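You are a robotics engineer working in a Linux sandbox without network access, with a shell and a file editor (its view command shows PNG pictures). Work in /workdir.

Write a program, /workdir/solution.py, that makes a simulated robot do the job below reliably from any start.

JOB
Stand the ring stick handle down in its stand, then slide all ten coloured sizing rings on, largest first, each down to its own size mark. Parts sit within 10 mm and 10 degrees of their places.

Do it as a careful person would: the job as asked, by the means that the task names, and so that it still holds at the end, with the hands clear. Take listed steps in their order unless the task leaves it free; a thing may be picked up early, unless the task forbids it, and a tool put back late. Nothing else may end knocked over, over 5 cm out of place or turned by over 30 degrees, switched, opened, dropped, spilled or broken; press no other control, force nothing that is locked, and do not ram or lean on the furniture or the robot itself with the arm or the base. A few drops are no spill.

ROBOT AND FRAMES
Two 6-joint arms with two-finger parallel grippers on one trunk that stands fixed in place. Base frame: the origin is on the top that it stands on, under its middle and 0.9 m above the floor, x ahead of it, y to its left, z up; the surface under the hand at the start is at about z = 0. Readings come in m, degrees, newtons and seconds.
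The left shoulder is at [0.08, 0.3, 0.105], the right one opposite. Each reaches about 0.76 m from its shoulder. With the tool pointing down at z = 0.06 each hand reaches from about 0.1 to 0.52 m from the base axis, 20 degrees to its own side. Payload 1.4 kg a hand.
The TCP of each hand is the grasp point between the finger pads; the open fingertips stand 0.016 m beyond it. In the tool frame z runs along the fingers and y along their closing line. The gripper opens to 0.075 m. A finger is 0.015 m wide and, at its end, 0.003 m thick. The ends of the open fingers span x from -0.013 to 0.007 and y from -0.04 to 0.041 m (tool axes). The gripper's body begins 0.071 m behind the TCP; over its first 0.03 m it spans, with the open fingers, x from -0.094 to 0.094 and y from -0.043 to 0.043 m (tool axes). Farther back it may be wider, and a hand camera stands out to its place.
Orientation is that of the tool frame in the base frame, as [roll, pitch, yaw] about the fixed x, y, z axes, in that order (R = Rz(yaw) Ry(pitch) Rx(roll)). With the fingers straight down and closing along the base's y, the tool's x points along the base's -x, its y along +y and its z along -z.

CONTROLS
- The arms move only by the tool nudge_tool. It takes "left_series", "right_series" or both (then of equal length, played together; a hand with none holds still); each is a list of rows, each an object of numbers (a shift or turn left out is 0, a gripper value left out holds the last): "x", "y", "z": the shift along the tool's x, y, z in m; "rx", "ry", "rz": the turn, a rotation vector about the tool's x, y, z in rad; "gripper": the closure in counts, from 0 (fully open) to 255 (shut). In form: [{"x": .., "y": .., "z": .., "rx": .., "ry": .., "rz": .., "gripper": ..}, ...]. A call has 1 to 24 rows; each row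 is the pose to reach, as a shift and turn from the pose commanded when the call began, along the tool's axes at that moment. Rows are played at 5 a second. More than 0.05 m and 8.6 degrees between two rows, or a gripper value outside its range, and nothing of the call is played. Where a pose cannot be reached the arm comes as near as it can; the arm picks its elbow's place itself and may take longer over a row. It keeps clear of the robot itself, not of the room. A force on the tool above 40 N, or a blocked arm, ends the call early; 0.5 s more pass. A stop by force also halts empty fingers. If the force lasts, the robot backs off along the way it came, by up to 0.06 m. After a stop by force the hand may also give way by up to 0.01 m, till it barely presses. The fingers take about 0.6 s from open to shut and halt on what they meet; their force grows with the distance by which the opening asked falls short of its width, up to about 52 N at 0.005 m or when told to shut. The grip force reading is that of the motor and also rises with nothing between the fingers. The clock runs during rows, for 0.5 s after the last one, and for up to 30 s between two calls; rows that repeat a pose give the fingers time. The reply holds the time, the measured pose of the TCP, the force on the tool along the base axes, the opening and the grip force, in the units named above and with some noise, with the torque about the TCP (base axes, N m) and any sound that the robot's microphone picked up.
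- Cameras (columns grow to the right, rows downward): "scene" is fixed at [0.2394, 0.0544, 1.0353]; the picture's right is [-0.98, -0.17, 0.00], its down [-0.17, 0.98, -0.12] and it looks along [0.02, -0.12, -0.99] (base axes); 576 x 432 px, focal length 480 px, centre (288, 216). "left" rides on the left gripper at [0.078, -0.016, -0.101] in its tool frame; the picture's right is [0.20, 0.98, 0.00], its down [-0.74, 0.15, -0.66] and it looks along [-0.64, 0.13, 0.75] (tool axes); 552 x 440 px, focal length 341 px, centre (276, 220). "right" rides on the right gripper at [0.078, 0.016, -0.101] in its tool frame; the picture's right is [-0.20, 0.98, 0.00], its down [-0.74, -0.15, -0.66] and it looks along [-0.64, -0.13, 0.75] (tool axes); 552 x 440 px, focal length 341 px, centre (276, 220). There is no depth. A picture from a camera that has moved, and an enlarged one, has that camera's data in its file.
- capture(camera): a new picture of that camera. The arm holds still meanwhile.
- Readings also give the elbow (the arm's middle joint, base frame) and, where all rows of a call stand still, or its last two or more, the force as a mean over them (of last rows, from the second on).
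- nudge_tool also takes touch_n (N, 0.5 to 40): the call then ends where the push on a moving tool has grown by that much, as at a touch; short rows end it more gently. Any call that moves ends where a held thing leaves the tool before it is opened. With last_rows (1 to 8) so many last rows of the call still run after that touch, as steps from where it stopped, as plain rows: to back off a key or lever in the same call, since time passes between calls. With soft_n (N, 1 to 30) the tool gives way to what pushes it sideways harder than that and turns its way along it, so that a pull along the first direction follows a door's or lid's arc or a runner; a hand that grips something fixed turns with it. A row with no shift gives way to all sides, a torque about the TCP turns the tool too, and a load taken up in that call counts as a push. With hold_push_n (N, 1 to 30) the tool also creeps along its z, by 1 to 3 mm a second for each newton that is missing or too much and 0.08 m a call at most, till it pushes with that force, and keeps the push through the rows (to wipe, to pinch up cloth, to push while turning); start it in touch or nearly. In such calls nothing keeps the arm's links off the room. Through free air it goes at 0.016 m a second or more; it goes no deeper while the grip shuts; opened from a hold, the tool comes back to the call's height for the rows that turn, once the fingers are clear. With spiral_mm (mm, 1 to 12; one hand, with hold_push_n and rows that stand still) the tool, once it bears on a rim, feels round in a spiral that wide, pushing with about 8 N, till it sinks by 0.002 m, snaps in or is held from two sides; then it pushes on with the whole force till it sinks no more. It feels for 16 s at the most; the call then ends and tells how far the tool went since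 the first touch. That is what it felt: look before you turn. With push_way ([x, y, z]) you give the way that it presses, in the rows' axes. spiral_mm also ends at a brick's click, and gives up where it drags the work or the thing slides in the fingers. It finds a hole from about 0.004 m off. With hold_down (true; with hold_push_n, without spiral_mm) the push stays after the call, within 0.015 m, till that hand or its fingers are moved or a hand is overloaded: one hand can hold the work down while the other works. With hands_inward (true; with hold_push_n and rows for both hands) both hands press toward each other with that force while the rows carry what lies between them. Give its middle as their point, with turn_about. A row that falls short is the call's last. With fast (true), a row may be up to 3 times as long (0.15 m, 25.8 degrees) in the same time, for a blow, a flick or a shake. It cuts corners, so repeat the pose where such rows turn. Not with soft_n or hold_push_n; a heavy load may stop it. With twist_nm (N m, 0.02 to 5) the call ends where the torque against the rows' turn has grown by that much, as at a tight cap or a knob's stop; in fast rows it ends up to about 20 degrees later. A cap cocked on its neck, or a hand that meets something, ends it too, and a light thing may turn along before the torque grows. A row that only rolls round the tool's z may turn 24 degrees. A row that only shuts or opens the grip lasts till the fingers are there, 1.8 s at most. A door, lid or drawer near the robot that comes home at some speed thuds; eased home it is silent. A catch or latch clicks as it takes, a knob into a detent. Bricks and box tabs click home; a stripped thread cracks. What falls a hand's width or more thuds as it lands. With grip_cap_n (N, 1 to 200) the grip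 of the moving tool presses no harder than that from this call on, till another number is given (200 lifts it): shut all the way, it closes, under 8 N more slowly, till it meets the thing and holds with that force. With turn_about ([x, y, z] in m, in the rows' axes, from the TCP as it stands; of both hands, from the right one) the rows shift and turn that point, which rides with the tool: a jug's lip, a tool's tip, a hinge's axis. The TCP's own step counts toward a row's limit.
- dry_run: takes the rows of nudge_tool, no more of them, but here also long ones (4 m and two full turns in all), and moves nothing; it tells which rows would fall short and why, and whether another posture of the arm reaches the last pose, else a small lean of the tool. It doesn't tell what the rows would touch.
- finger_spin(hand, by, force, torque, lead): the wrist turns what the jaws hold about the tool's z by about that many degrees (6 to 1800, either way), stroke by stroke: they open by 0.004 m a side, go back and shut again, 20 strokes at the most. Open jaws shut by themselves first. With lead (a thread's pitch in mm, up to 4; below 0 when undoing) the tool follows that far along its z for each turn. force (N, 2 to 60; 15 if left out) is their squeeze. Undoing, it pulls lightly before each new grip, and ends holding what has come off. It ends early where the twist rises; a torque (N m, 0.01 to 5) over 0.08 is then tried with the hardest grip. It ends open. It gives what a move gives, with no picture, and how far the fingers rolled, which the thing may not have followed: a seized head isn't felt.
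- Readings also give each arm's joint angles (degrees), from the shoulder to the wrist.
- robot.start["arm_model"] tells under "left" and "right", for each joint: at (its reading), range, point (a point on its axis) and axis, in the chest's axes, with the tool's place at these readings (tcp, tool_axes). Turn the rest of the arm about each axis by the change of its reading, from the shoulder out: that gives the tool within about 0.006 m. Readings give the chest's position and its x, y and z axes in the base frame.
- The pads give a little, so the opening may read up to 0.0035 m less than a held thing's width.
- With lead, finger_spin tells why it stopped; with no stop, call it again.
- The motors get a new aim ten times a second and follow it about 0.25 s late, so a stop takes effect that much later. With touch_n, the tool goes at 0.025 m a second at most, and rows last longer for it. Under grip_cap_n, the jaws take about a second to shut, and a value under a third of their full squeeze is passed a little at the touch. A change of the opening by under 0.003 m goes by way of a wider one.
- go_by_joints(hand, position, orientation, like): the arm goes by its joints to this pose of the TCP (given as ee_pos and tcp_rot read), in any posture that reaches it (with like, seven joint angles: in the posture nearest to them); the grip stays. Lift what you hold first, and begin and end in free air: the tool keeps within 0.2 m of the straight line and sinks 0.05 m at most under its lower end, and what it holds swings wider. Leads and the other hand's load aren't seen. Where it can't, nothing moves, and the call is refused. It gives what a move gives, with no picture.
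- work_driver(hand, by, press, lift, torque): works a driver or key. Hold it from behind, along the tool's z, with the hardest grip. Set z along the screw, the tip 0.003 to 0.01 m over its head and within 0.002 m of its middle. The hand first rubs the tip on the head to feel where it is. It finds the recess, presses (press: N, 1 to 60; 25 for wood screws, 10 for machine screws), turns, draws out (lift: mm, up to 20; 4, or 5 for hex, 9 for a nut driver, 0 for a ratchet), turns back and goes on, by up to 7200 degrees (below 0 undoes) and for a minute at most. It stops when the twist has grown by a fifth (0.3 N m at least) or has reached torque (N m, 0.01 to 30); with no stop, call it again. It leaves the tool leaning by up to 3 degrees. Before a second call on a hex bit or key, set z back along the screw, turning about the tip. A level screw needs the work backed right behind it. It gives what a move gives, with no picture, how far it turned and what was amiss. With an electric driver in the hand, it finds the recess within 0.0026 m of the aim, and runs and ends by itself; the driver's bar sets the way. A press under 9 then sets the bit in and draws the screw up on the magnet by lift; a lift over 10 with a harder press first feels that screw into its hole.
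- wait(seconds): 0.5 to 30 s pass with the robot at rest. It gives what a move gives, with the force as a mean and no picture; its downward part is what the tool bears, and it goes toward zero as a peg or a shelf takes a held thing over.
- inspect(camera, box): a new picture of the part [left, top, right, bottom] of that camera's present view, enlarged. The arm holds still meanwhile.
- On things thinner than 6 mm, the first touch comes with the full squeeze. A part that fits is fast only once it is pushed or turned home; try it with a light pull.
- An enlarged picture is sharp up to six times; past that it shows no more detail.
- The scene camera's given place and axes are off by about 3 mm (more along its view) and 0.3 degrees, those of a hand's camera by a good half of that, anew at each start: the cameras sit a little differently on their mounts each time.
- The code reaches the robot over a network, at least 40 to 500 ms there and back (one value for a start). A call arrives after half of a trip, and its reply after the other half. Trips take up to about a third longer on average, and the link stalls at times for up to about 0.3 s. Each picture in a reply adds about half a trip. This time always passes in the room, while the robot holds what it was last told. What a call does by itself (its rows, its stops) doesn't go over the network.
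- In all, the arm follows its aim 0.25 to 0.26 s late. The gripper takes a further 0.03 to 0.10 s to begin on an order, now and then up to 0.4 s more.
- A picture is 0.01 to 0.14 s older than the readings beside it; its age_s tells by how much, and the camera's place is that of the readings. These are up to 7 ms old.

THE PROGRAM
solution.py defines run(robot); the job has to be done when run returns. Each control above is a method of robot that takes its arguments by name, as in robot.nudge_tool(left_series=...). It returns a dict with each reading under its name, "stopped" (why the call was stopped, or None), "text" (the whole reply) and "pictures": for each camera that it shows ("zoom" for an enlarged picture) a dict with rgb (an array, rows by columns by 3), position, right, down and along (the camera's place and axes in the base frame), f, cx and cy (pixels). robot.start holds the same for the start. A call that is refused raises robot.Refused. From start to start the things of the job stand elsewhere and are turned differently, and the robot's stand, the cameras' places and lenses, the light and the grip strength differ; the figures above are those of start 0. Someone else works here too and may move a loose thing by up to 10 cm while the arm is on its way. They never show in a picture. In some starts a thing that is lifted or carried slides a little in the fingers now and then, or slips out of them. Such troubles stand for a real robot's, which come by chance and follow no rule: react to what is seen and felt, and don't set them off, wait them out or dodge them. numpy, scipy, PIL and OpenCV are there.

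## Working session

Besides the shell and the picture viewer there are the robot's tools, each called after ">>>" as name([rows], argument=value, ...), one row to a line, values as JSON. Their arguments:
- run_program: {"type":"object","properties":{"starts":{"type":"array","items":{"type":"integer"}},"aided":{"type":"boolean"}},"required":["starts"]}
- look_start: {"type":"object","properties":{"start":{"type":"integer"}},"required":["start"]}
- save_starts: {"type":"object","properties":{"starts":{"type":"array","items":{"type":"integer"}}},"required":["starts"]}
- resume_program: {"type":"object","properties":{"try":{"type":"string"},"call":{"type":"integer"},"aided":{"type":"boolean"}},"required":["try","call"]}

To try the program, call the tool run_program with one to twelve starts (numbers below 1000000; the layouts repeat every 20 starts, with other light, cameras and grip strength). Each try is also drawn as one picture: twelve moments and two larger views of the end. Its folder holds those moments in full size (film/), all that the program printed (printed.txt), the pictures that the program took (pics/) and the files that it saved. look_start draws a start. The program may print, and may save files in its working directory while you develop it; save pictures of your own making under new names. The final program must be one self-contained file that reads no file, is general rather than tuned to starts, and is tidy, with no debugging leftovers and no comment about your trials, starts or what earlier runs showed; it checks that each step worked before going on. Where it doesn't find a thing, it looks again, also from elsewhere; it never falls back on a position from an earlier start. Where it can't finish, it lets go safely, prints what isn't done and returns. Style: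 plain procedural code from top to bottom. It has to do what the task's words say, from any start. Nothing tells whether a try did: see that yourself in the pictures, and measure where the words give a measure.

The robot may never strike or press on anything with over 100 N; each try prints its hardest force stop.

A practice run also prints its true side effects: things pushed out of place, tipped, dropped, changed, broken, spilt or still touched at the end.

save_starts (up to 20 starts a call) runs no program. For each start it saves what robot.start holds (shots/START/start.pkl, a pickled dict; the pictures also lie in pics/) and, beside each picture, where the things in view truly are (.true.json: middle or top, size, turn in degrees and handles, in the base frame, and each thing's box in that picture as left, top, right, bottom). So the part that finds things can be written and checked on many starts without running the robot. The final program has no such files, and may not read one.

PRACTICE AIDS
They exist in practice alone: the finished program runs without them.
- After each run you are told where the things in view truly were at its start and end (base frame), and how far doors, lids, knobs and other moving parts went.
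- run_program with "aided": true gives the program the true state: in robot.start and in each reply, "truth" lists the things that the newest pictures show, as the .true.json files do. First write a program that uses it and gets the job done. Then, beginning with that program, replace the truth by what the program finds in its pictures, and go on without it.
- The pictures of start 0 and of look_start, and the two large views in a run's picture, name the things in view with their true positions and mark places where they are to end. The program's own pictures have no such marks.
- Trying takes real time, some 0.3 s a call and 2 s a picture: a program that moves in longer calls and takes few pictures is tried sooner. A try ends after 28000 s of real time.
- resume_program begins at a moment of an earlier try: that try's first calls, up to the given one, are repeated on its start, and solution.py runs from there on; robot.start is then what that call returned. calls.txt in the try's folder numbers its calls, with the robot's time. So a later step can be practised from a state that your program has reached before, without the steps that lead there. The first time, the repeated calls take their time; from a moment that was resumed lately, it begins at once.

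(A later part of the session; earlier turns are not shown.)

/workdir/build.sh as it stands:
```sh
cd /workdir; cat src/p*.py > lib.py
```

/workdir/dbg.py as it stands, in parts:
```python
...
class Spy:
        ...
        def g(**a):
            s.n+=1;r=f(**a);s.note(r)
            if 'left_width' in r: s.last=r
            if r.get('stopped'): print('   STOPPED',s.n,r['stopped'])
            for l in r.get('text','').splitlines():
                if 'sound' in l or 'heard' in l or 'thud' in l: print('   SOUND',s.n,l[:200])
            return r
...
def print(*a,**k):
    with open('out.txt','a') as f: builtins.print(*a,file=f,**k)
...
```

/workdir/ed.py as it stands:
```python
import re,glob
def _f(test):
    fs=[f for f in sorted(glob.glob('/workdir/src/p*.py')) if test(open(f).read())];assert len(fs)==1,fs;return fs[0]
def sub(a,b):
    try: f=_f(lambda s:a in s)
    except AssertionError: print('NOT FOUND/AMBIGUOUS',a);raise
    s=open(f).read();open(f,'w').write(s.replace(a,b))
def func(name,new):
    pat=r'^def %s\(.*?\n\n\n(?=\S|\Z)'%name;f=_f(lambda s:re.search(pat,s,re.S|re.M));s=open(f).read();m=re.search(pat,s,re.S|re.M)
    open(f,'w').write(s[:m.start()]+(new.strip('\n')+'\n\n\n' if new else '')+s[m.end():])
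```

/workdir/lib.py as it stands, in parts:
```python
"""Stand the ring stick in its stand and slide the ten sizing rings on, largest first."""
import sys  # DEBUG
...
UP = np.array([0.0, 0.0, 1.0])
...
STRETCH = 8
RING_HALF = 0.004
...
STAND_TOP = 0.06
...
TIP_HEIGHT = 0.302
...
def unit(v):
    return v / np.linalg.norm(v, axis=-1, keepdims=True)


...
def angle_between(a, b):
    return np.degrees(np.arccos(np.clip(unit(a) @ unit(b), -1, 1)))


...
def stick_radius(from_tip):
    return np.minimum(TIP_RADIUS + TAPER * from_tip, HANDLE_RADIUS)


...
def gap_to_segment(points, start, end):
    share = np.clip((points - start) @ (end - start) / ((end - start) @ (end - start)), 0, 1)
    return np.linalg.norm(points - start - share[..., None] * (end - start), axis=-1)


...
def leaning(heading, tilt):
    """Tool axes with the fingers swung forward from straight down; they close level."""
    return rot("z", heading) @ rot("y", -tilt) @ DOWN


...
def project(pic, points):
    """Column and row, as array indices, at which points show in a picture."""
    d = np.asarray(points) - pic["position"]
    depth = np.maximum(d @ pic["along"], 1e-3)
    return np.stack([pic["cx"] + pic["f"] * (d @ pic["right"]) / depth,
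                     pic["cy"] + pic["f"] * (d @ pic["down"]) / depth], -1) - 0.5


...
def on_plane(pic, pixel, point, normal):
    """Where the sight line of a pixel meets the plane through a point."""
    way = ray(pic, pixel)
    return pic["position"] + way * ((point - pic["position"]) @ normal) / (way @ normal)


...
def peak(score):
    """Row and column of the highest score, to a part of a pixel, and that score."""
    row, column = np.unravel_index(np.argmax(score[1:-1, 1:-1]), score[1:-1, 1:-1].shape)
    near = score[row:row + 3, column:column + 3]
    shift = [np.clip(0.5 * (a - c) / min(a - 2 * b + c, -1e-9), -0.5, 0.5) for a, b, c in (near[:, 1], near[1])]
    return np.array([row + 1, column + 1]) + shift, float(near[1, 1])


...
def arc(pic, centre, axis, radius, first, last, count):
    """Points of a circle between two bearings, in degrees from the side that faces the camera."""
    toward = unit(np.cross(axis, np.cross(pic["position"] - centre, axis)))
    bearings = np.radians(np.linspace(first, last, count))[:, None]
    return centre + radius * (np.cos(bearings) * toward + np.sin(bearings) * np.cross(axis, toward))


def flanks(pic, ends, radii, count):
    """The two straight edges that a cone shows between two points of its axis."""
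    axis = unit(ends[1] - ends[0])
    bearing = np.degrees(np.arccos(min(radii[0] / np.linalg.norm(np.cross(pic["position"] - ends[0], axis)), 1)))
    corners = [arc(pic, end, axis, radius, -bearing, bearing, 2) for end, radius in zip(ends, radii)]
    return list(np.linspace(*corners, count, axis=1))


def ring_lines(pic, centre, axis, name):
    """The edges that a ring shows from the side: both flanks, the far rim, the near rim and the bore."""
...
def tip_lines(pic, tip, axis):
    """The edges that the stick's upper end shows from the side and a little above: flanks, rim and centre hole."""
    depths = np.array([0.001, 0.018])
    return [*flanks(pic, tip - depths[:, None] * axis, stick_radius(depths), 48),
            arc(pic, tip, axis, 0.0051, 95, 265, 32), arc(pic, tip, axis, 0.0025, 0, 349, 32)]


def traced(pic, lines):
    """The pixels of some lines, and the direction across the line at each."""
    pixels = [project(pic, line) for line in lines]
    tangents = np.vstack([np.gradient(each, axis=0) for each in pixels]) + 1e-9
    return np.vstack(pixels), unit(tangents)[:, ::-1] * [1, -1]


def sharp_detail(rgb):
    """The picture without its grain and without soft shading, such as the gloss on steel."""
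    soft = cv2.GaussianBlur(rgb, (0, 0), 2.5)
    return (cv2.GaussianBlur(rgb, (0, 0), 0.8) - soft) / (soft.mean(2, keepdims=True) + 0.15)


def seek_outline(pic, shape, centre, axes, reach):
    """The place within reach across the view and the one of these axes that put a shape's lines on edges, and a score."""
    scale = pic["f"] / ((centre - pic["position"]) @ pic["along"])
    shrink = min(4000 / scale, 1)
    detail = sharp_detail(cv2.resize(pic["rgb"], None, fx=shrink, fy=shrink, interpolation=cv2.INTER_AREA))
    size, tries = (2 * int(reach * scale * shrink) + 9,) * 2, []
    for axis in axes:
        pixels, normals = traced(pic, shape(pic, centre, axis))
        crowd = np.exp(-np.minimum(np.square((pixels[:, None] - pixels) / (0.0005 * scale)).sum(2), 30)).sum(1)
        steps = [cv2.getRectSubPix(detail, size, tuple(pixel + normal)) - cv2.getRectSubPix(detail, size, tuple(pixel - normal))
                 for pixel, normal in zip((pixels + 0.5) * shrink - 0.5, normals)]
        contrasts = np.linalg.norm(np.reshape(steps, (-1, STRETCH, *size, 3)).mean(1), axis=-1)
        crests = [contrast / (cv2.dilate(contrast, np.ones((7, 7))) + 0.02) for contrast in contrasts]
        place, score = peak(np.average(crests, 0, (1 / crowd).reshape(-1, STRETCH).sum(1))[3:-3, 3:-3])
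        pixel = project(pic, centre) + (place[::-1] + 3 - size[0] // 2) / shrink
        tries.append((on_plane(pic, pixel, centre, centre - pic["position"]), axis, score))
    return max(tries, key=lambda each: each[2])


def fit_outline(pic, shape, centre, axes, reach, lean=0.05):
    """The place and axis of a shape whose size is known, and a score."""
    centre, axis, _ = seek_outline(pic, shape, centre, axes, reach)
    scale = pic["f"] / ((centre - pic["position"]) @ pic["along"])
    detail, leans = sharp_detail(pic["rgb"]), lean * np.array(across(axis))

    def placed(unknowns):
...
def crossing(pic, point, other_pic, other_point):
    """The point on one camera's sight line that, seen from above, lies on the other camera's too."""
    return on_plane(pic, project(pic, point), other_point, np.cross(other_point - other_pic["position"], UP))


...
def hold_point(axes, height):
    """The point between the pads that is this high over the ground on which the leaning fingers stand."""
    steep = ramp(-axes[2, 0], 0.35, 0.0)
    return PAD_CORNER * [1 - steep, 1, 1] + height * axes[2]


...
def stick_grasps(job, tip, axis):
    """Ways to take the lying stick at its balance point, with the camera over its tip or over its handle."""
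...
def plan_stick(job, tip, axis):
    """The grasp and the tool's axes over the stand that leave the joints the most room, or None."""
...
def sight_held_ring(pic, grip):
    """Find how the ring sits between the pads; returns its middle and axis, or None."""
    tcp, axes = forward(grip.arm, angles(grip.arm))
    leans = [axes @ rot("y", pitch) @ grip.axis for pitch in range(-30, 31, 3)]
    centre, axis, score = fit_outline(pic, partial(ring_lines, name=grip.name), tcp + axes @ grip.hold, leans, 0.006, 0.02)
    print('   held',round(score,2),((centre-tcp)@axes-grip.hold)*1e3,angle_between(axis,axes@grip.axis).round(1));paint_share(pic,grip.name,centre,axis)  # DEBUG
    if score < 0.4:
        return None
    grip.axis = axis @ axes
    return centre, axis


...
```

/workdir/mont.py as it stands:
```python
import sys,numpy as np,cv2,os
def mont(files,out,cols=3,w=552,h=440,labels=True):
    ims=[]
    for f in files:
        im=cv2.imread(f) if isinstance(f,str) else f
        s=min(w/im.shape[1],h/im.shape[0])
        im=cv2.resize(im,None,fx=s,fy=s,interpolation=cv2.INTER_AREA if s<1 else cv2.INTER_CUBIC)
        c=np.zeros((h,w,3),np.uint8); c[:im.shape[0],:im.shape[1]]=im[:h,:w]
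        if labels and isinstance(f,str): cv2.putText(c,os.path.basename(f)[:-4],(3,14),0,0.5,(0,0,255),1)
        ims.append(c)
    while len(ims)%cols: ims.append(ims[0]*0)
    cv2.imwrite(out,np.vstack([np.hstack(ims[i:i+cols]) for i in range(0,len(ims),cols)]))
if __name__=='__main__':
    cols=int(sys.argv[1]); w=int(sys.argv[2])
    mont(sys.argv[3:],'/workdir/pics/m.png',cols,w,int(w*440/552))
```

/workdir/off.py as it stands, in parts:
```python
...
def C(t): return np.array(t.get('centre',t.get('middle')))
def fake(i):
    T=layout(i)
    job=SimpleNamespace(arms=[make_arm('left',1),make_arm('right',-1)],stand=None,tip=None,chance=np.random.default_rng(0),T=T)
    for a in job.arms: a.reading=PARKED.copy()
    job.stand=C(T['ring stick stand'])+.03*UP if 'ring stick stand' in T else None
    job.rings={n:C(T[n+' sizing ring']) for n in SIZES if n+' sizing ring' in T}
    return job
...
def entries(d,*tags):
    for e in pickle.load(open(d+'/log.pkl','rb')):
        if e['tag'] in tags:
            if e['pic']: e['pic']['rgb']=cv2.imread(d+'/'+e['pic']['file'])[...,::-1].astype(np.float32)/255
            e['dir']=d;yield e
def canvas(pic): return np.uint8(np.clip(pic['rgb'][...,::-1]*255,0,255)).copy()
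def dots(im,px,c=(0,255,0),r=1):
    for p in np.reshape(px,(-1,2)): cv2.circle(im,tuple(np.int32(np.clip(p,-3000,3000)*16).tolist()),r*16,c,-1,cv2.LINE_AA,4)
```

View /workdir/pics/m.png

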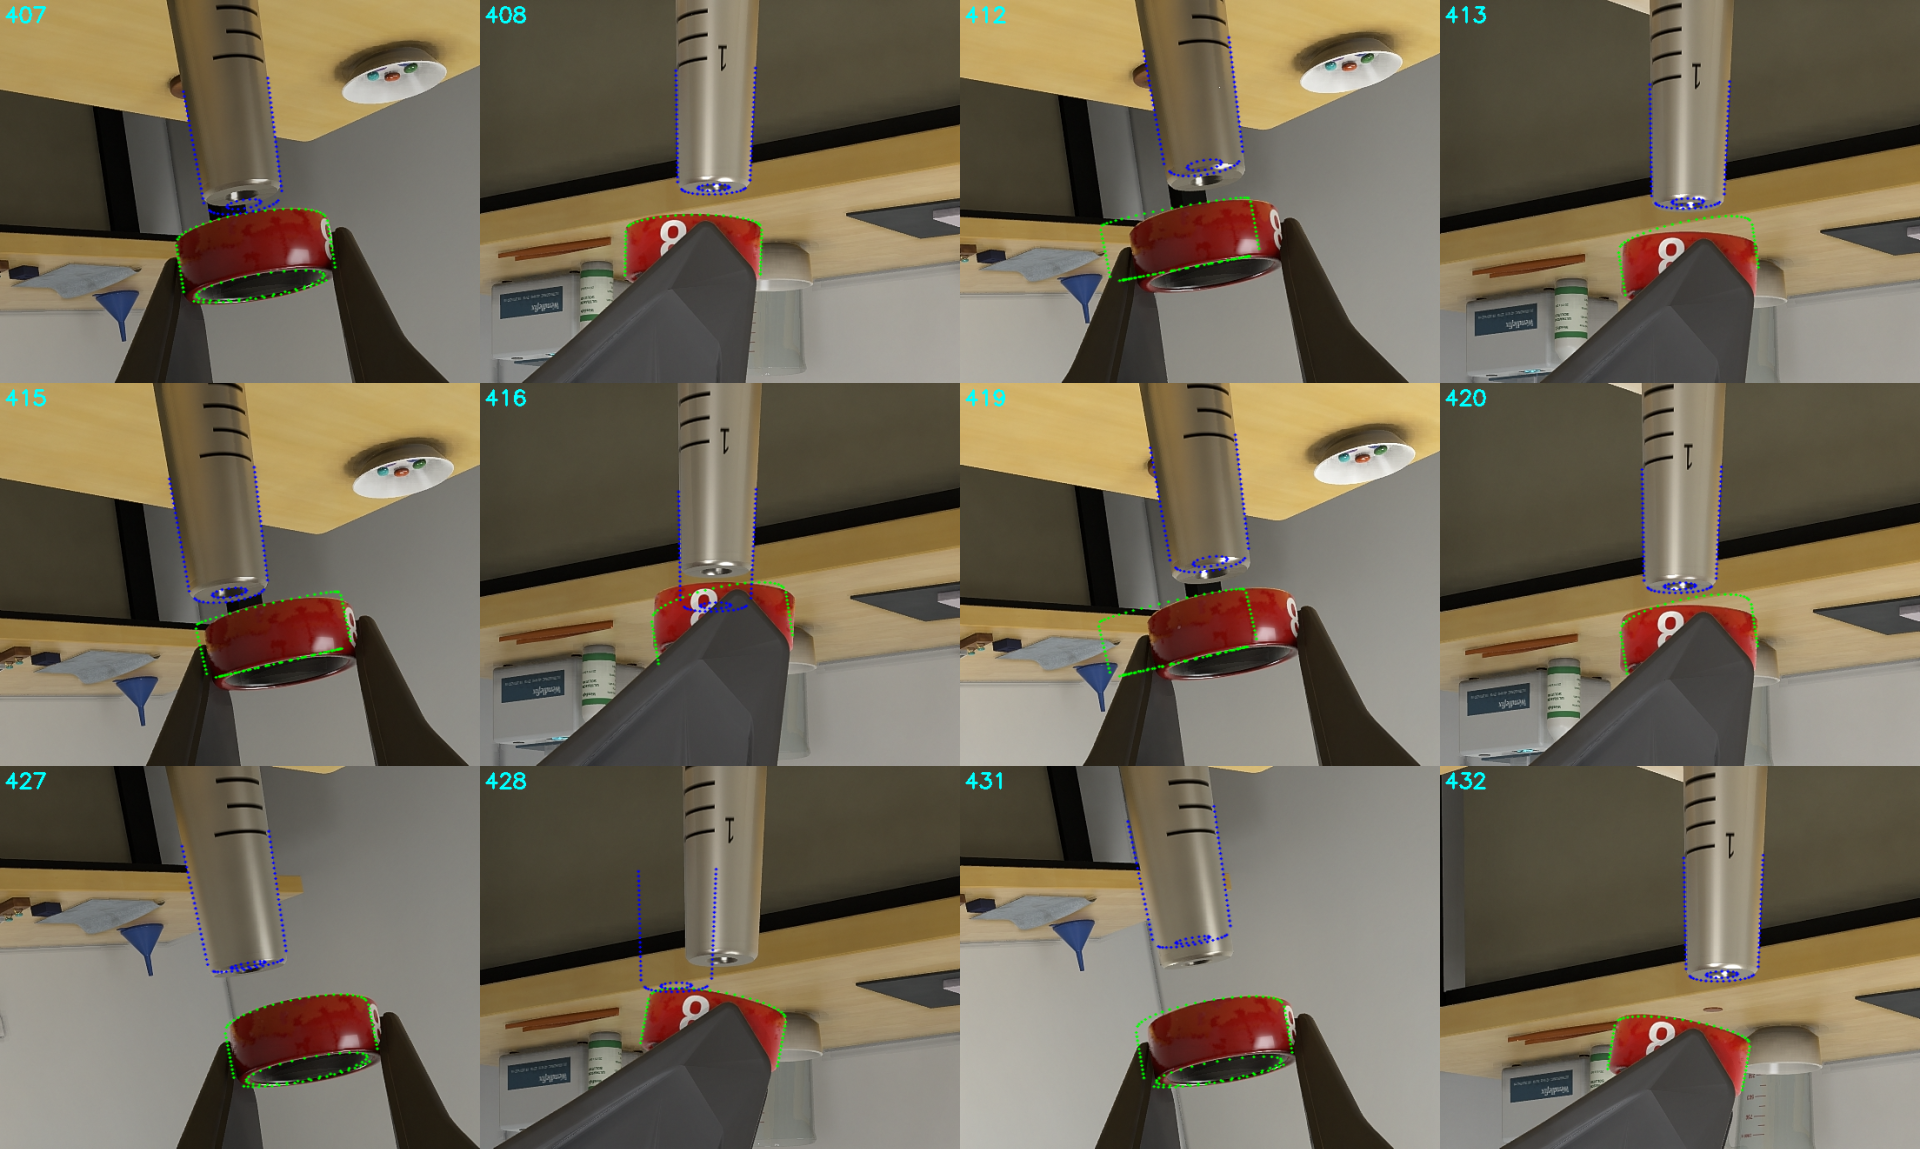

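```bash
cd /workdir; python3 - <<'E'
from ed import *
func('seek_outline','''
def seek_outline(pic, shape, centre, axes, reach):
    """The place and the one of these axes that put a shape's lines on edges, and a score.

    The reach is how far to search across the view: one number, or one along the rows and one along the columns.
    """
    scale = pic["f"] / ((centre - pic["position"]) @ pic["along"])
    shrink = min(4000 / scale, 1)
    detail = sharp_detail(cv2.resize(pic["rgb"], None, fx=shrink, fy=shrink, interpolation=cv2.INTER_AREA))
    half, tries = np.int32(np.ones(2) * reach * scale * shrink) + 4, []
    window = partial(cv2.getRectSubPix, detail, (2 * half + 1).tolist())
    for axis in axes:
        pixels, normals = traced(pic, shape(pic, centre, axis))
        crowd = np.exp(-np.minimum(np.square((pixels[:, None] - pixels) / (0.0005 * scale)).sum(2), 30)).sum(1)
        lengths = (1 / crowd).reshape(-1, STRETCH).sum(1)
        steps = np.array([window(tuple(pixel + normal)) - window(tuple(pixel - normal))
                          for pixel, normal in zip((pixels + 0.5) * shrink - 0.5, normals)])
        contrasts = np.linalg.norm(steps.reshape(-1, STRETCH, *steps.shape[1:]).mean(1), axis=-1)
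        crests = [contrast / (cv2.dilate(contrast, np.ones((7, 7))) + 0.02) for contrast in contrasts]
        place, score = peak(np.average(crests, 0, lengths)[3:-3, 3:-3])
        pixel = project(pic, centre) + (place[::-1] + 3 - half) / shrink
        beyond_chance = (score - 0.35) * lengths.sum()
        tries.append((beyond_chance, on_plane(pic, pixel, centre, centre - pic["position"]), axis, score))
    return max(tries, key=lambda each: each[0])[1:]
''')
sub('''tcp + axes @ grip.hold, leans, 0.006, 0.02)''','''tcp + axes @ (grip.hold * [1, 0, 1]), leans, (0.0012, 0.007), 0.02)''')
E
sh build.sh
cat > h2.py <<'E'
from off import *
import lib,sys,builtins
lib.print=lambda *a,**k:None
ims=[];errs=[]
for d in sys.argv[1:]:
  E=list(entries(d,'own','side'))
  for e,o in zip(E,E[1:]):
    if e['tag']!='own' or o['tag']!='side': continue
    own,side=e['pic'],o['pic'];g=copy(e['grip']);g.arm=[a for a in e['arms'] if a.hand==e['hand']][0]
    ax=leaning(0,g.tilt);g.hold=hold_point(ax,RING_HALF);g.axis=ax[2]
    tip0=e['stand']+(TIP_HEIGHT-STAND_TOP)*UP
    ring=sight_held_ring(own,g)
    if ring is None: print(d,e['n'],'no ring');continue
    tip,_,ts=fit_outline(own,tip_lines,tip0,[UP],.009,.01)
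    ra,_,rs=fit_outline(side,lambda *p:ring_lines(*p,g.name)[:3],ring[0],ring[1:],.008,.01)
    ta,_,ss=fit_outline(side,tip_lines,tip+ra-ring[0],[UP],(.007,.003),.01)
    dd=crossing(own,ring[0],side,ra)-crossing(own,tip,side,ta);d2=crossing(side,ra,own,ring[0])-crossing(side,ta,own,tip)
    T=o['truth'];R=T[e['name']+' sizing ring'];tr=C(R)-C(T['ring stick'])-.145*UP
    er=np.array([*(dd-tr),d2[2]-tr[2]])*1e3;errs.append([*er,ts,rs,ss])
    if abs(er).max()>1.6 or abs(angle_between(ring[1],UP)-R['tilt'])>3:
        print(d,e['n'],e['name'],er.round(1),np.round([ts,rs,ss],2),angle_between(ring[1],UP).round(),R['tilt'])
        for p,r,t,n in((own,ring[0],tip,5),(side,ra,ta,3)):
            im=canvas(p);dots(im,project(p,np.vstack(ring_lines(p,r,ring[1],g.name)[:n]))[::2]);dots(im,project(p,np.vstack(tip_lines(p,t,UP)))[::2],(255,0,0));cv2.putText(im,str(e['n']),(5,25),0,.8,(255,255,0),2);ims.append(im)
errs=np.array(errs);print(len(errs),'mean',errs.mean(0),'sd',errs.std(0),'min',errs.min(0))
if ims: mont.mont(ims[:12],'pics/m.png',4,480,383)
E
OMP_NUM_THREADS=1 python3 h2.py runs/018_start3 runs/018_start26
```

```text
runs/018_start3 235 blue [ 0.9 -0.4  1.7  0.3] [0.68 0.77 0.73] 1.0 1
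runs/018_start3 338 pink [ 3.9  5.7 -0.9  1.1] [0.65 0.79 0.34] 1.0 1
runs/018_start3 375 black [-0.5  0.3  1.7  0.4] [0.63 0.88 0.64] 1.0 1
runs/018_start3 407 red [ 0.4  0.1 -2.3 -0.7] [0.68 0.83 0.76] 1.0 2
runs/018_start3 477 white [ 0.1 -0.6  1.9  4.5] [0.58 0.76 0.54] 2.0 2
runs/018_start3 510 purple [-0.7 -0.1 -0.3  4.8] [0.71 0.78 0.5 ] 0.0 1
runs/018_start3 516 purple [-1.1 -0.8 -1.9 -0.7] [0.73 0.8  0.59] 2.0 1
runs/018_start3 546 yellow [ 0.2 -0.8 -1.8 -0.8] [0.67 0.52 0.67] 1.0 1
runs/018_start26 181 blue [-0.3 -0.5  2.9  2.7] [0.81 0.78 0.6 ] 10.0 10
runs/018_start26 453 purple [ 1.1 -0.7 -2.7 -3.9] [0.78 0.38 0.55] 4.0 14
52 mean [ 0.048  0.034 -0.164 -0.05   0.723  0.793  0.628] sd [0.743 0.937 1.042 1.281 0.102 0.093 0.103] min [-1.131 -0.942 -2.694 -3.921  0.454  0.382  0.345]
```

View /workdir/pics/m.png

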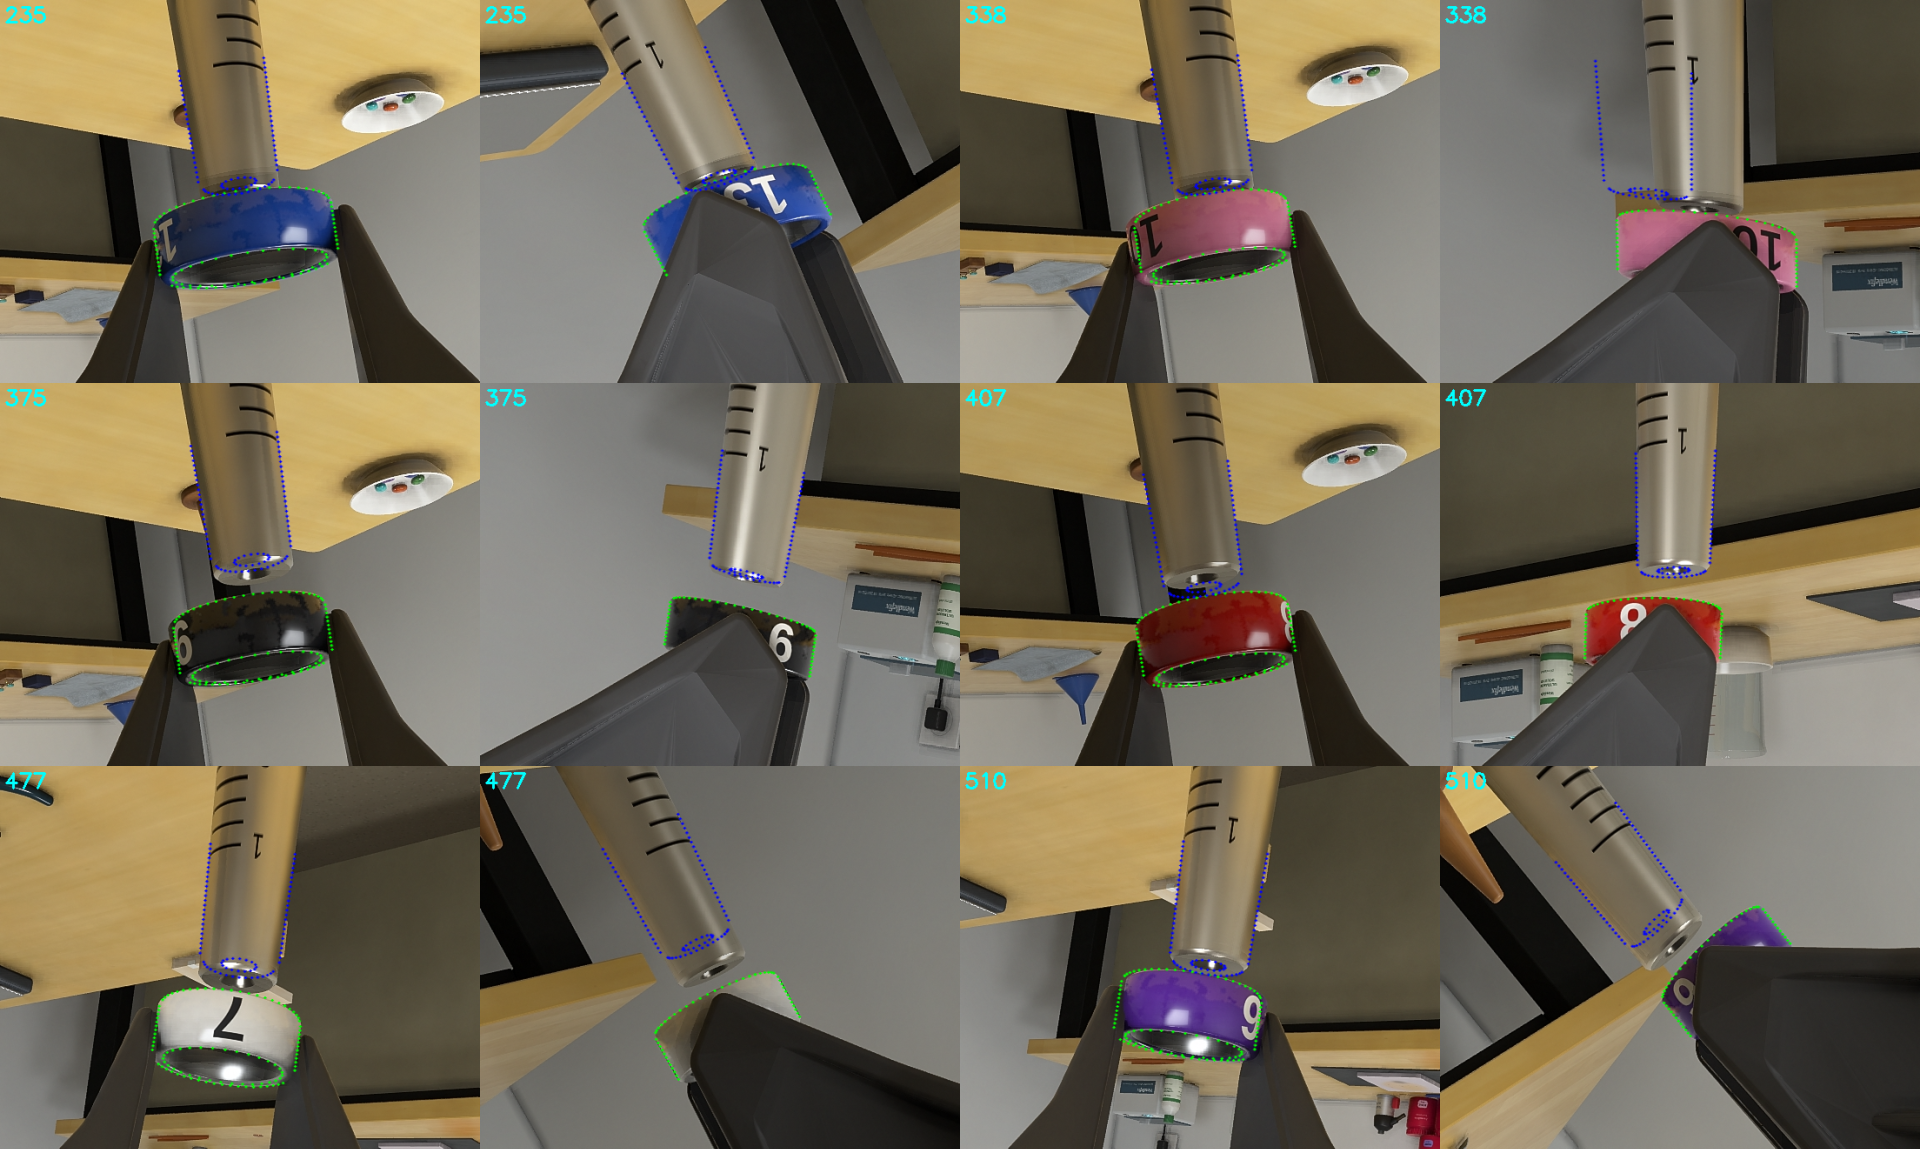

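```bash
cd /workdir; cat > h3.py <<'E'
from off import *
import lib,sys
lib.print=lambda *a,**k:None
def mk(near,nr,nd,holen=32,L=.018,far=.0051):
    def f(pic,tip,axis):
        depths=np.array([.001,L])
        l=[*flanks(pic,tip-depths[:,None]*axis,stick_radius(depths),48),arc(pic,tip,axis,far,95,265,32),arc(pic,tip,axis,.0025,0,349,holen)]
        return l+[arc(pic,tip-nd*axis,axis,nr,-70,70,24)]*near
    return f
V={'base':mk(0,0,0),'n51':mk(1,.0051,0),'n54':mk(1,.0054,.0003),'n56':mk(1,.0056,.0006),'n54s':mk(1,.0054,.0003,L=.012),'n54f':mk(1,.0054,.0003,far=.0048)}
R={k:[] for k in V}
for d in sys.argv[1:]:
  E=list(entries(d,'own','side'))
  for e,o in zip(E,E[1:]):
    if e['tag']!='own' or o['tag']!='side': continue
    own,side=e['pic'],o['pic'];g=copy(e['grip']);g.arm=[a for a in e['arms'] if a.hand==e['hand']][0]
    ax=leaning(0,g.tilt);g.hold=hold_point(ax,RING_HALF);g.axis=ax[2]
    tip0=e['stand']+(TIP_HEIGHT-STAND_TOP)*UP
    ring=sight_held_ring(own,g)
    ra,_,rs=fit_outline(side,lambda *p:ring_lines(*p,g.name)[:3],ring[0],ring[1:],.008,.01);c=crossing(own,ring[0],side,ra)
    T=o['truth'];tr=C(T[e['name']+' sizing ring'])-C(T['ring stick'])-.145*UP
    for k,f in V.items():
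        tip,_,ts=fit_outline(own,f,tip0,[UP],.009,.01)
        ta,_,ss=fit_outline(side,f,on_plane(own,project(own,tip),(tip+tip0)/2,own['along'])+ra-c,[UP],.009,.01)
        R[k].append([*(c-crossing(own,tip,side,ta)-tr)*1e3,ts,ss])
for k,r in R.items(): r=np.array(r);print(k,r.mean(0),r.std(0)[:3],abs(r).max(0)[:3],r.min(0)[3:])
E
OMP_NUM_THREADS=1 python3 h3.py runs/018_start3 runs/018_start26
```

```text
base [-0.066 -0.08  -0.12   0.723  0.646] [0.542 0.466 1.049] [1.263 0.958 2.883] [0.454 0.444]
n51 [-0.281 -0.08  -0.714  0.705  0.641] [1.79  0.461 1.731] [12.48   0.956  8.256] [0.438 0.443]
n54 [-0.281 -0.089 -0.599  0.687  0.621] [1.795 0.468 1.401] [12.538  0.979  7.362] [0.409 0.466]
n56 [-0.084 -0.068 -0.702  0.661  0.62 ] [0.576 0.494 1.38 ] [1.787 1.325 7.798] [0.385 0.45 ]
n54s [-0.479  0.1   -0.918  0.65   0.596] [2.085 1.227 1.898] [12.576  7.914  7.37 ] [0.411 0.351]
n54f [-0.303 -0.076 -0.358  0.691  0.629] [1.807 0.474 1.088] [12.625  0.959  3.047] [0.439 0.464]
```

```bash
cd /workdir; cat > h4.py <<'E'
from off import *
rng=np.random.default_rng(1)
for i in range(20):
    job=fake(i)
    if job.stand is None or 'ring stick' not in job.T: print(i,'unknown');continue
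    m=C(job.T['ring stick']);n=g=p=0
    while n<24:
        a=rng.uniform(0,2*np.pi);ax=unit(np.array([np.cos(a),np.sin(a),.029]));c=m+[*rng.uniform(-.07,.07,2),0];tip=c-.145*ax
        if gap_to_segment(job.stand*[1,1,0],tip,tip+.29*ax)<.06 or c[0]>.58: continue
        n+=1;g+=bool(stick_grasps(job,tip,ax));p+=plan_stick(job,tip,ax) is not None
    print(i,job.stand[:2],m[:2],g,p)
E
OMP_NUM_THREADS=1 python3 h4.py
```

```text
0 [0.35  0.085] [ 0.487 -0.036] 22 19
1 [0.337 0.033] [ 0.487 -0.136] 24 23
2 [0.354 0.066] [ 0.487 -0.336] 24 23
3 [0.296 0.023] [ 0.437 -0.136] 24 24
4 [0.341 0.127] [ 0.487 -0.086] 23 22
5 [ 0.372 -0.141] [0.437 0.014] 24 23
6 [0.581 0.204] [0.487 0.064] 22 18
7 [0.347 0.084] [ 0.437 -0.086] 24 22
8 [0.309 0.027] [ 0.437 -0.086] 24 24
9 [ 0.364 -0.022] [ 0.487 -0.236] 24 24
10 [ 0.395 -0.109] [0.437 0.064] 24 23
11 [0.385 0.271] [0.487 0.064] 23 17
12 [ 0.346 -0.037] [ 0.487 -0.136] 22 20
13 [0.338 0.146] [0.437 0.014] 24 24
14 [0.474 0.045] [ 0.487 -0.036] 19 16
15 [0.369 0.139] [0.437 0.014] 22 19
16 [0.442 0.045] [ 0.487 -0.036] 15 11
17 [0.423 0.156] [ 0.487 -0.086] 24 20
18 [ 0.284 -0.091] [0.437 0.014] 23 20
19 [0.354 0.128] [ 0.437 -0.086] 24 24
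```

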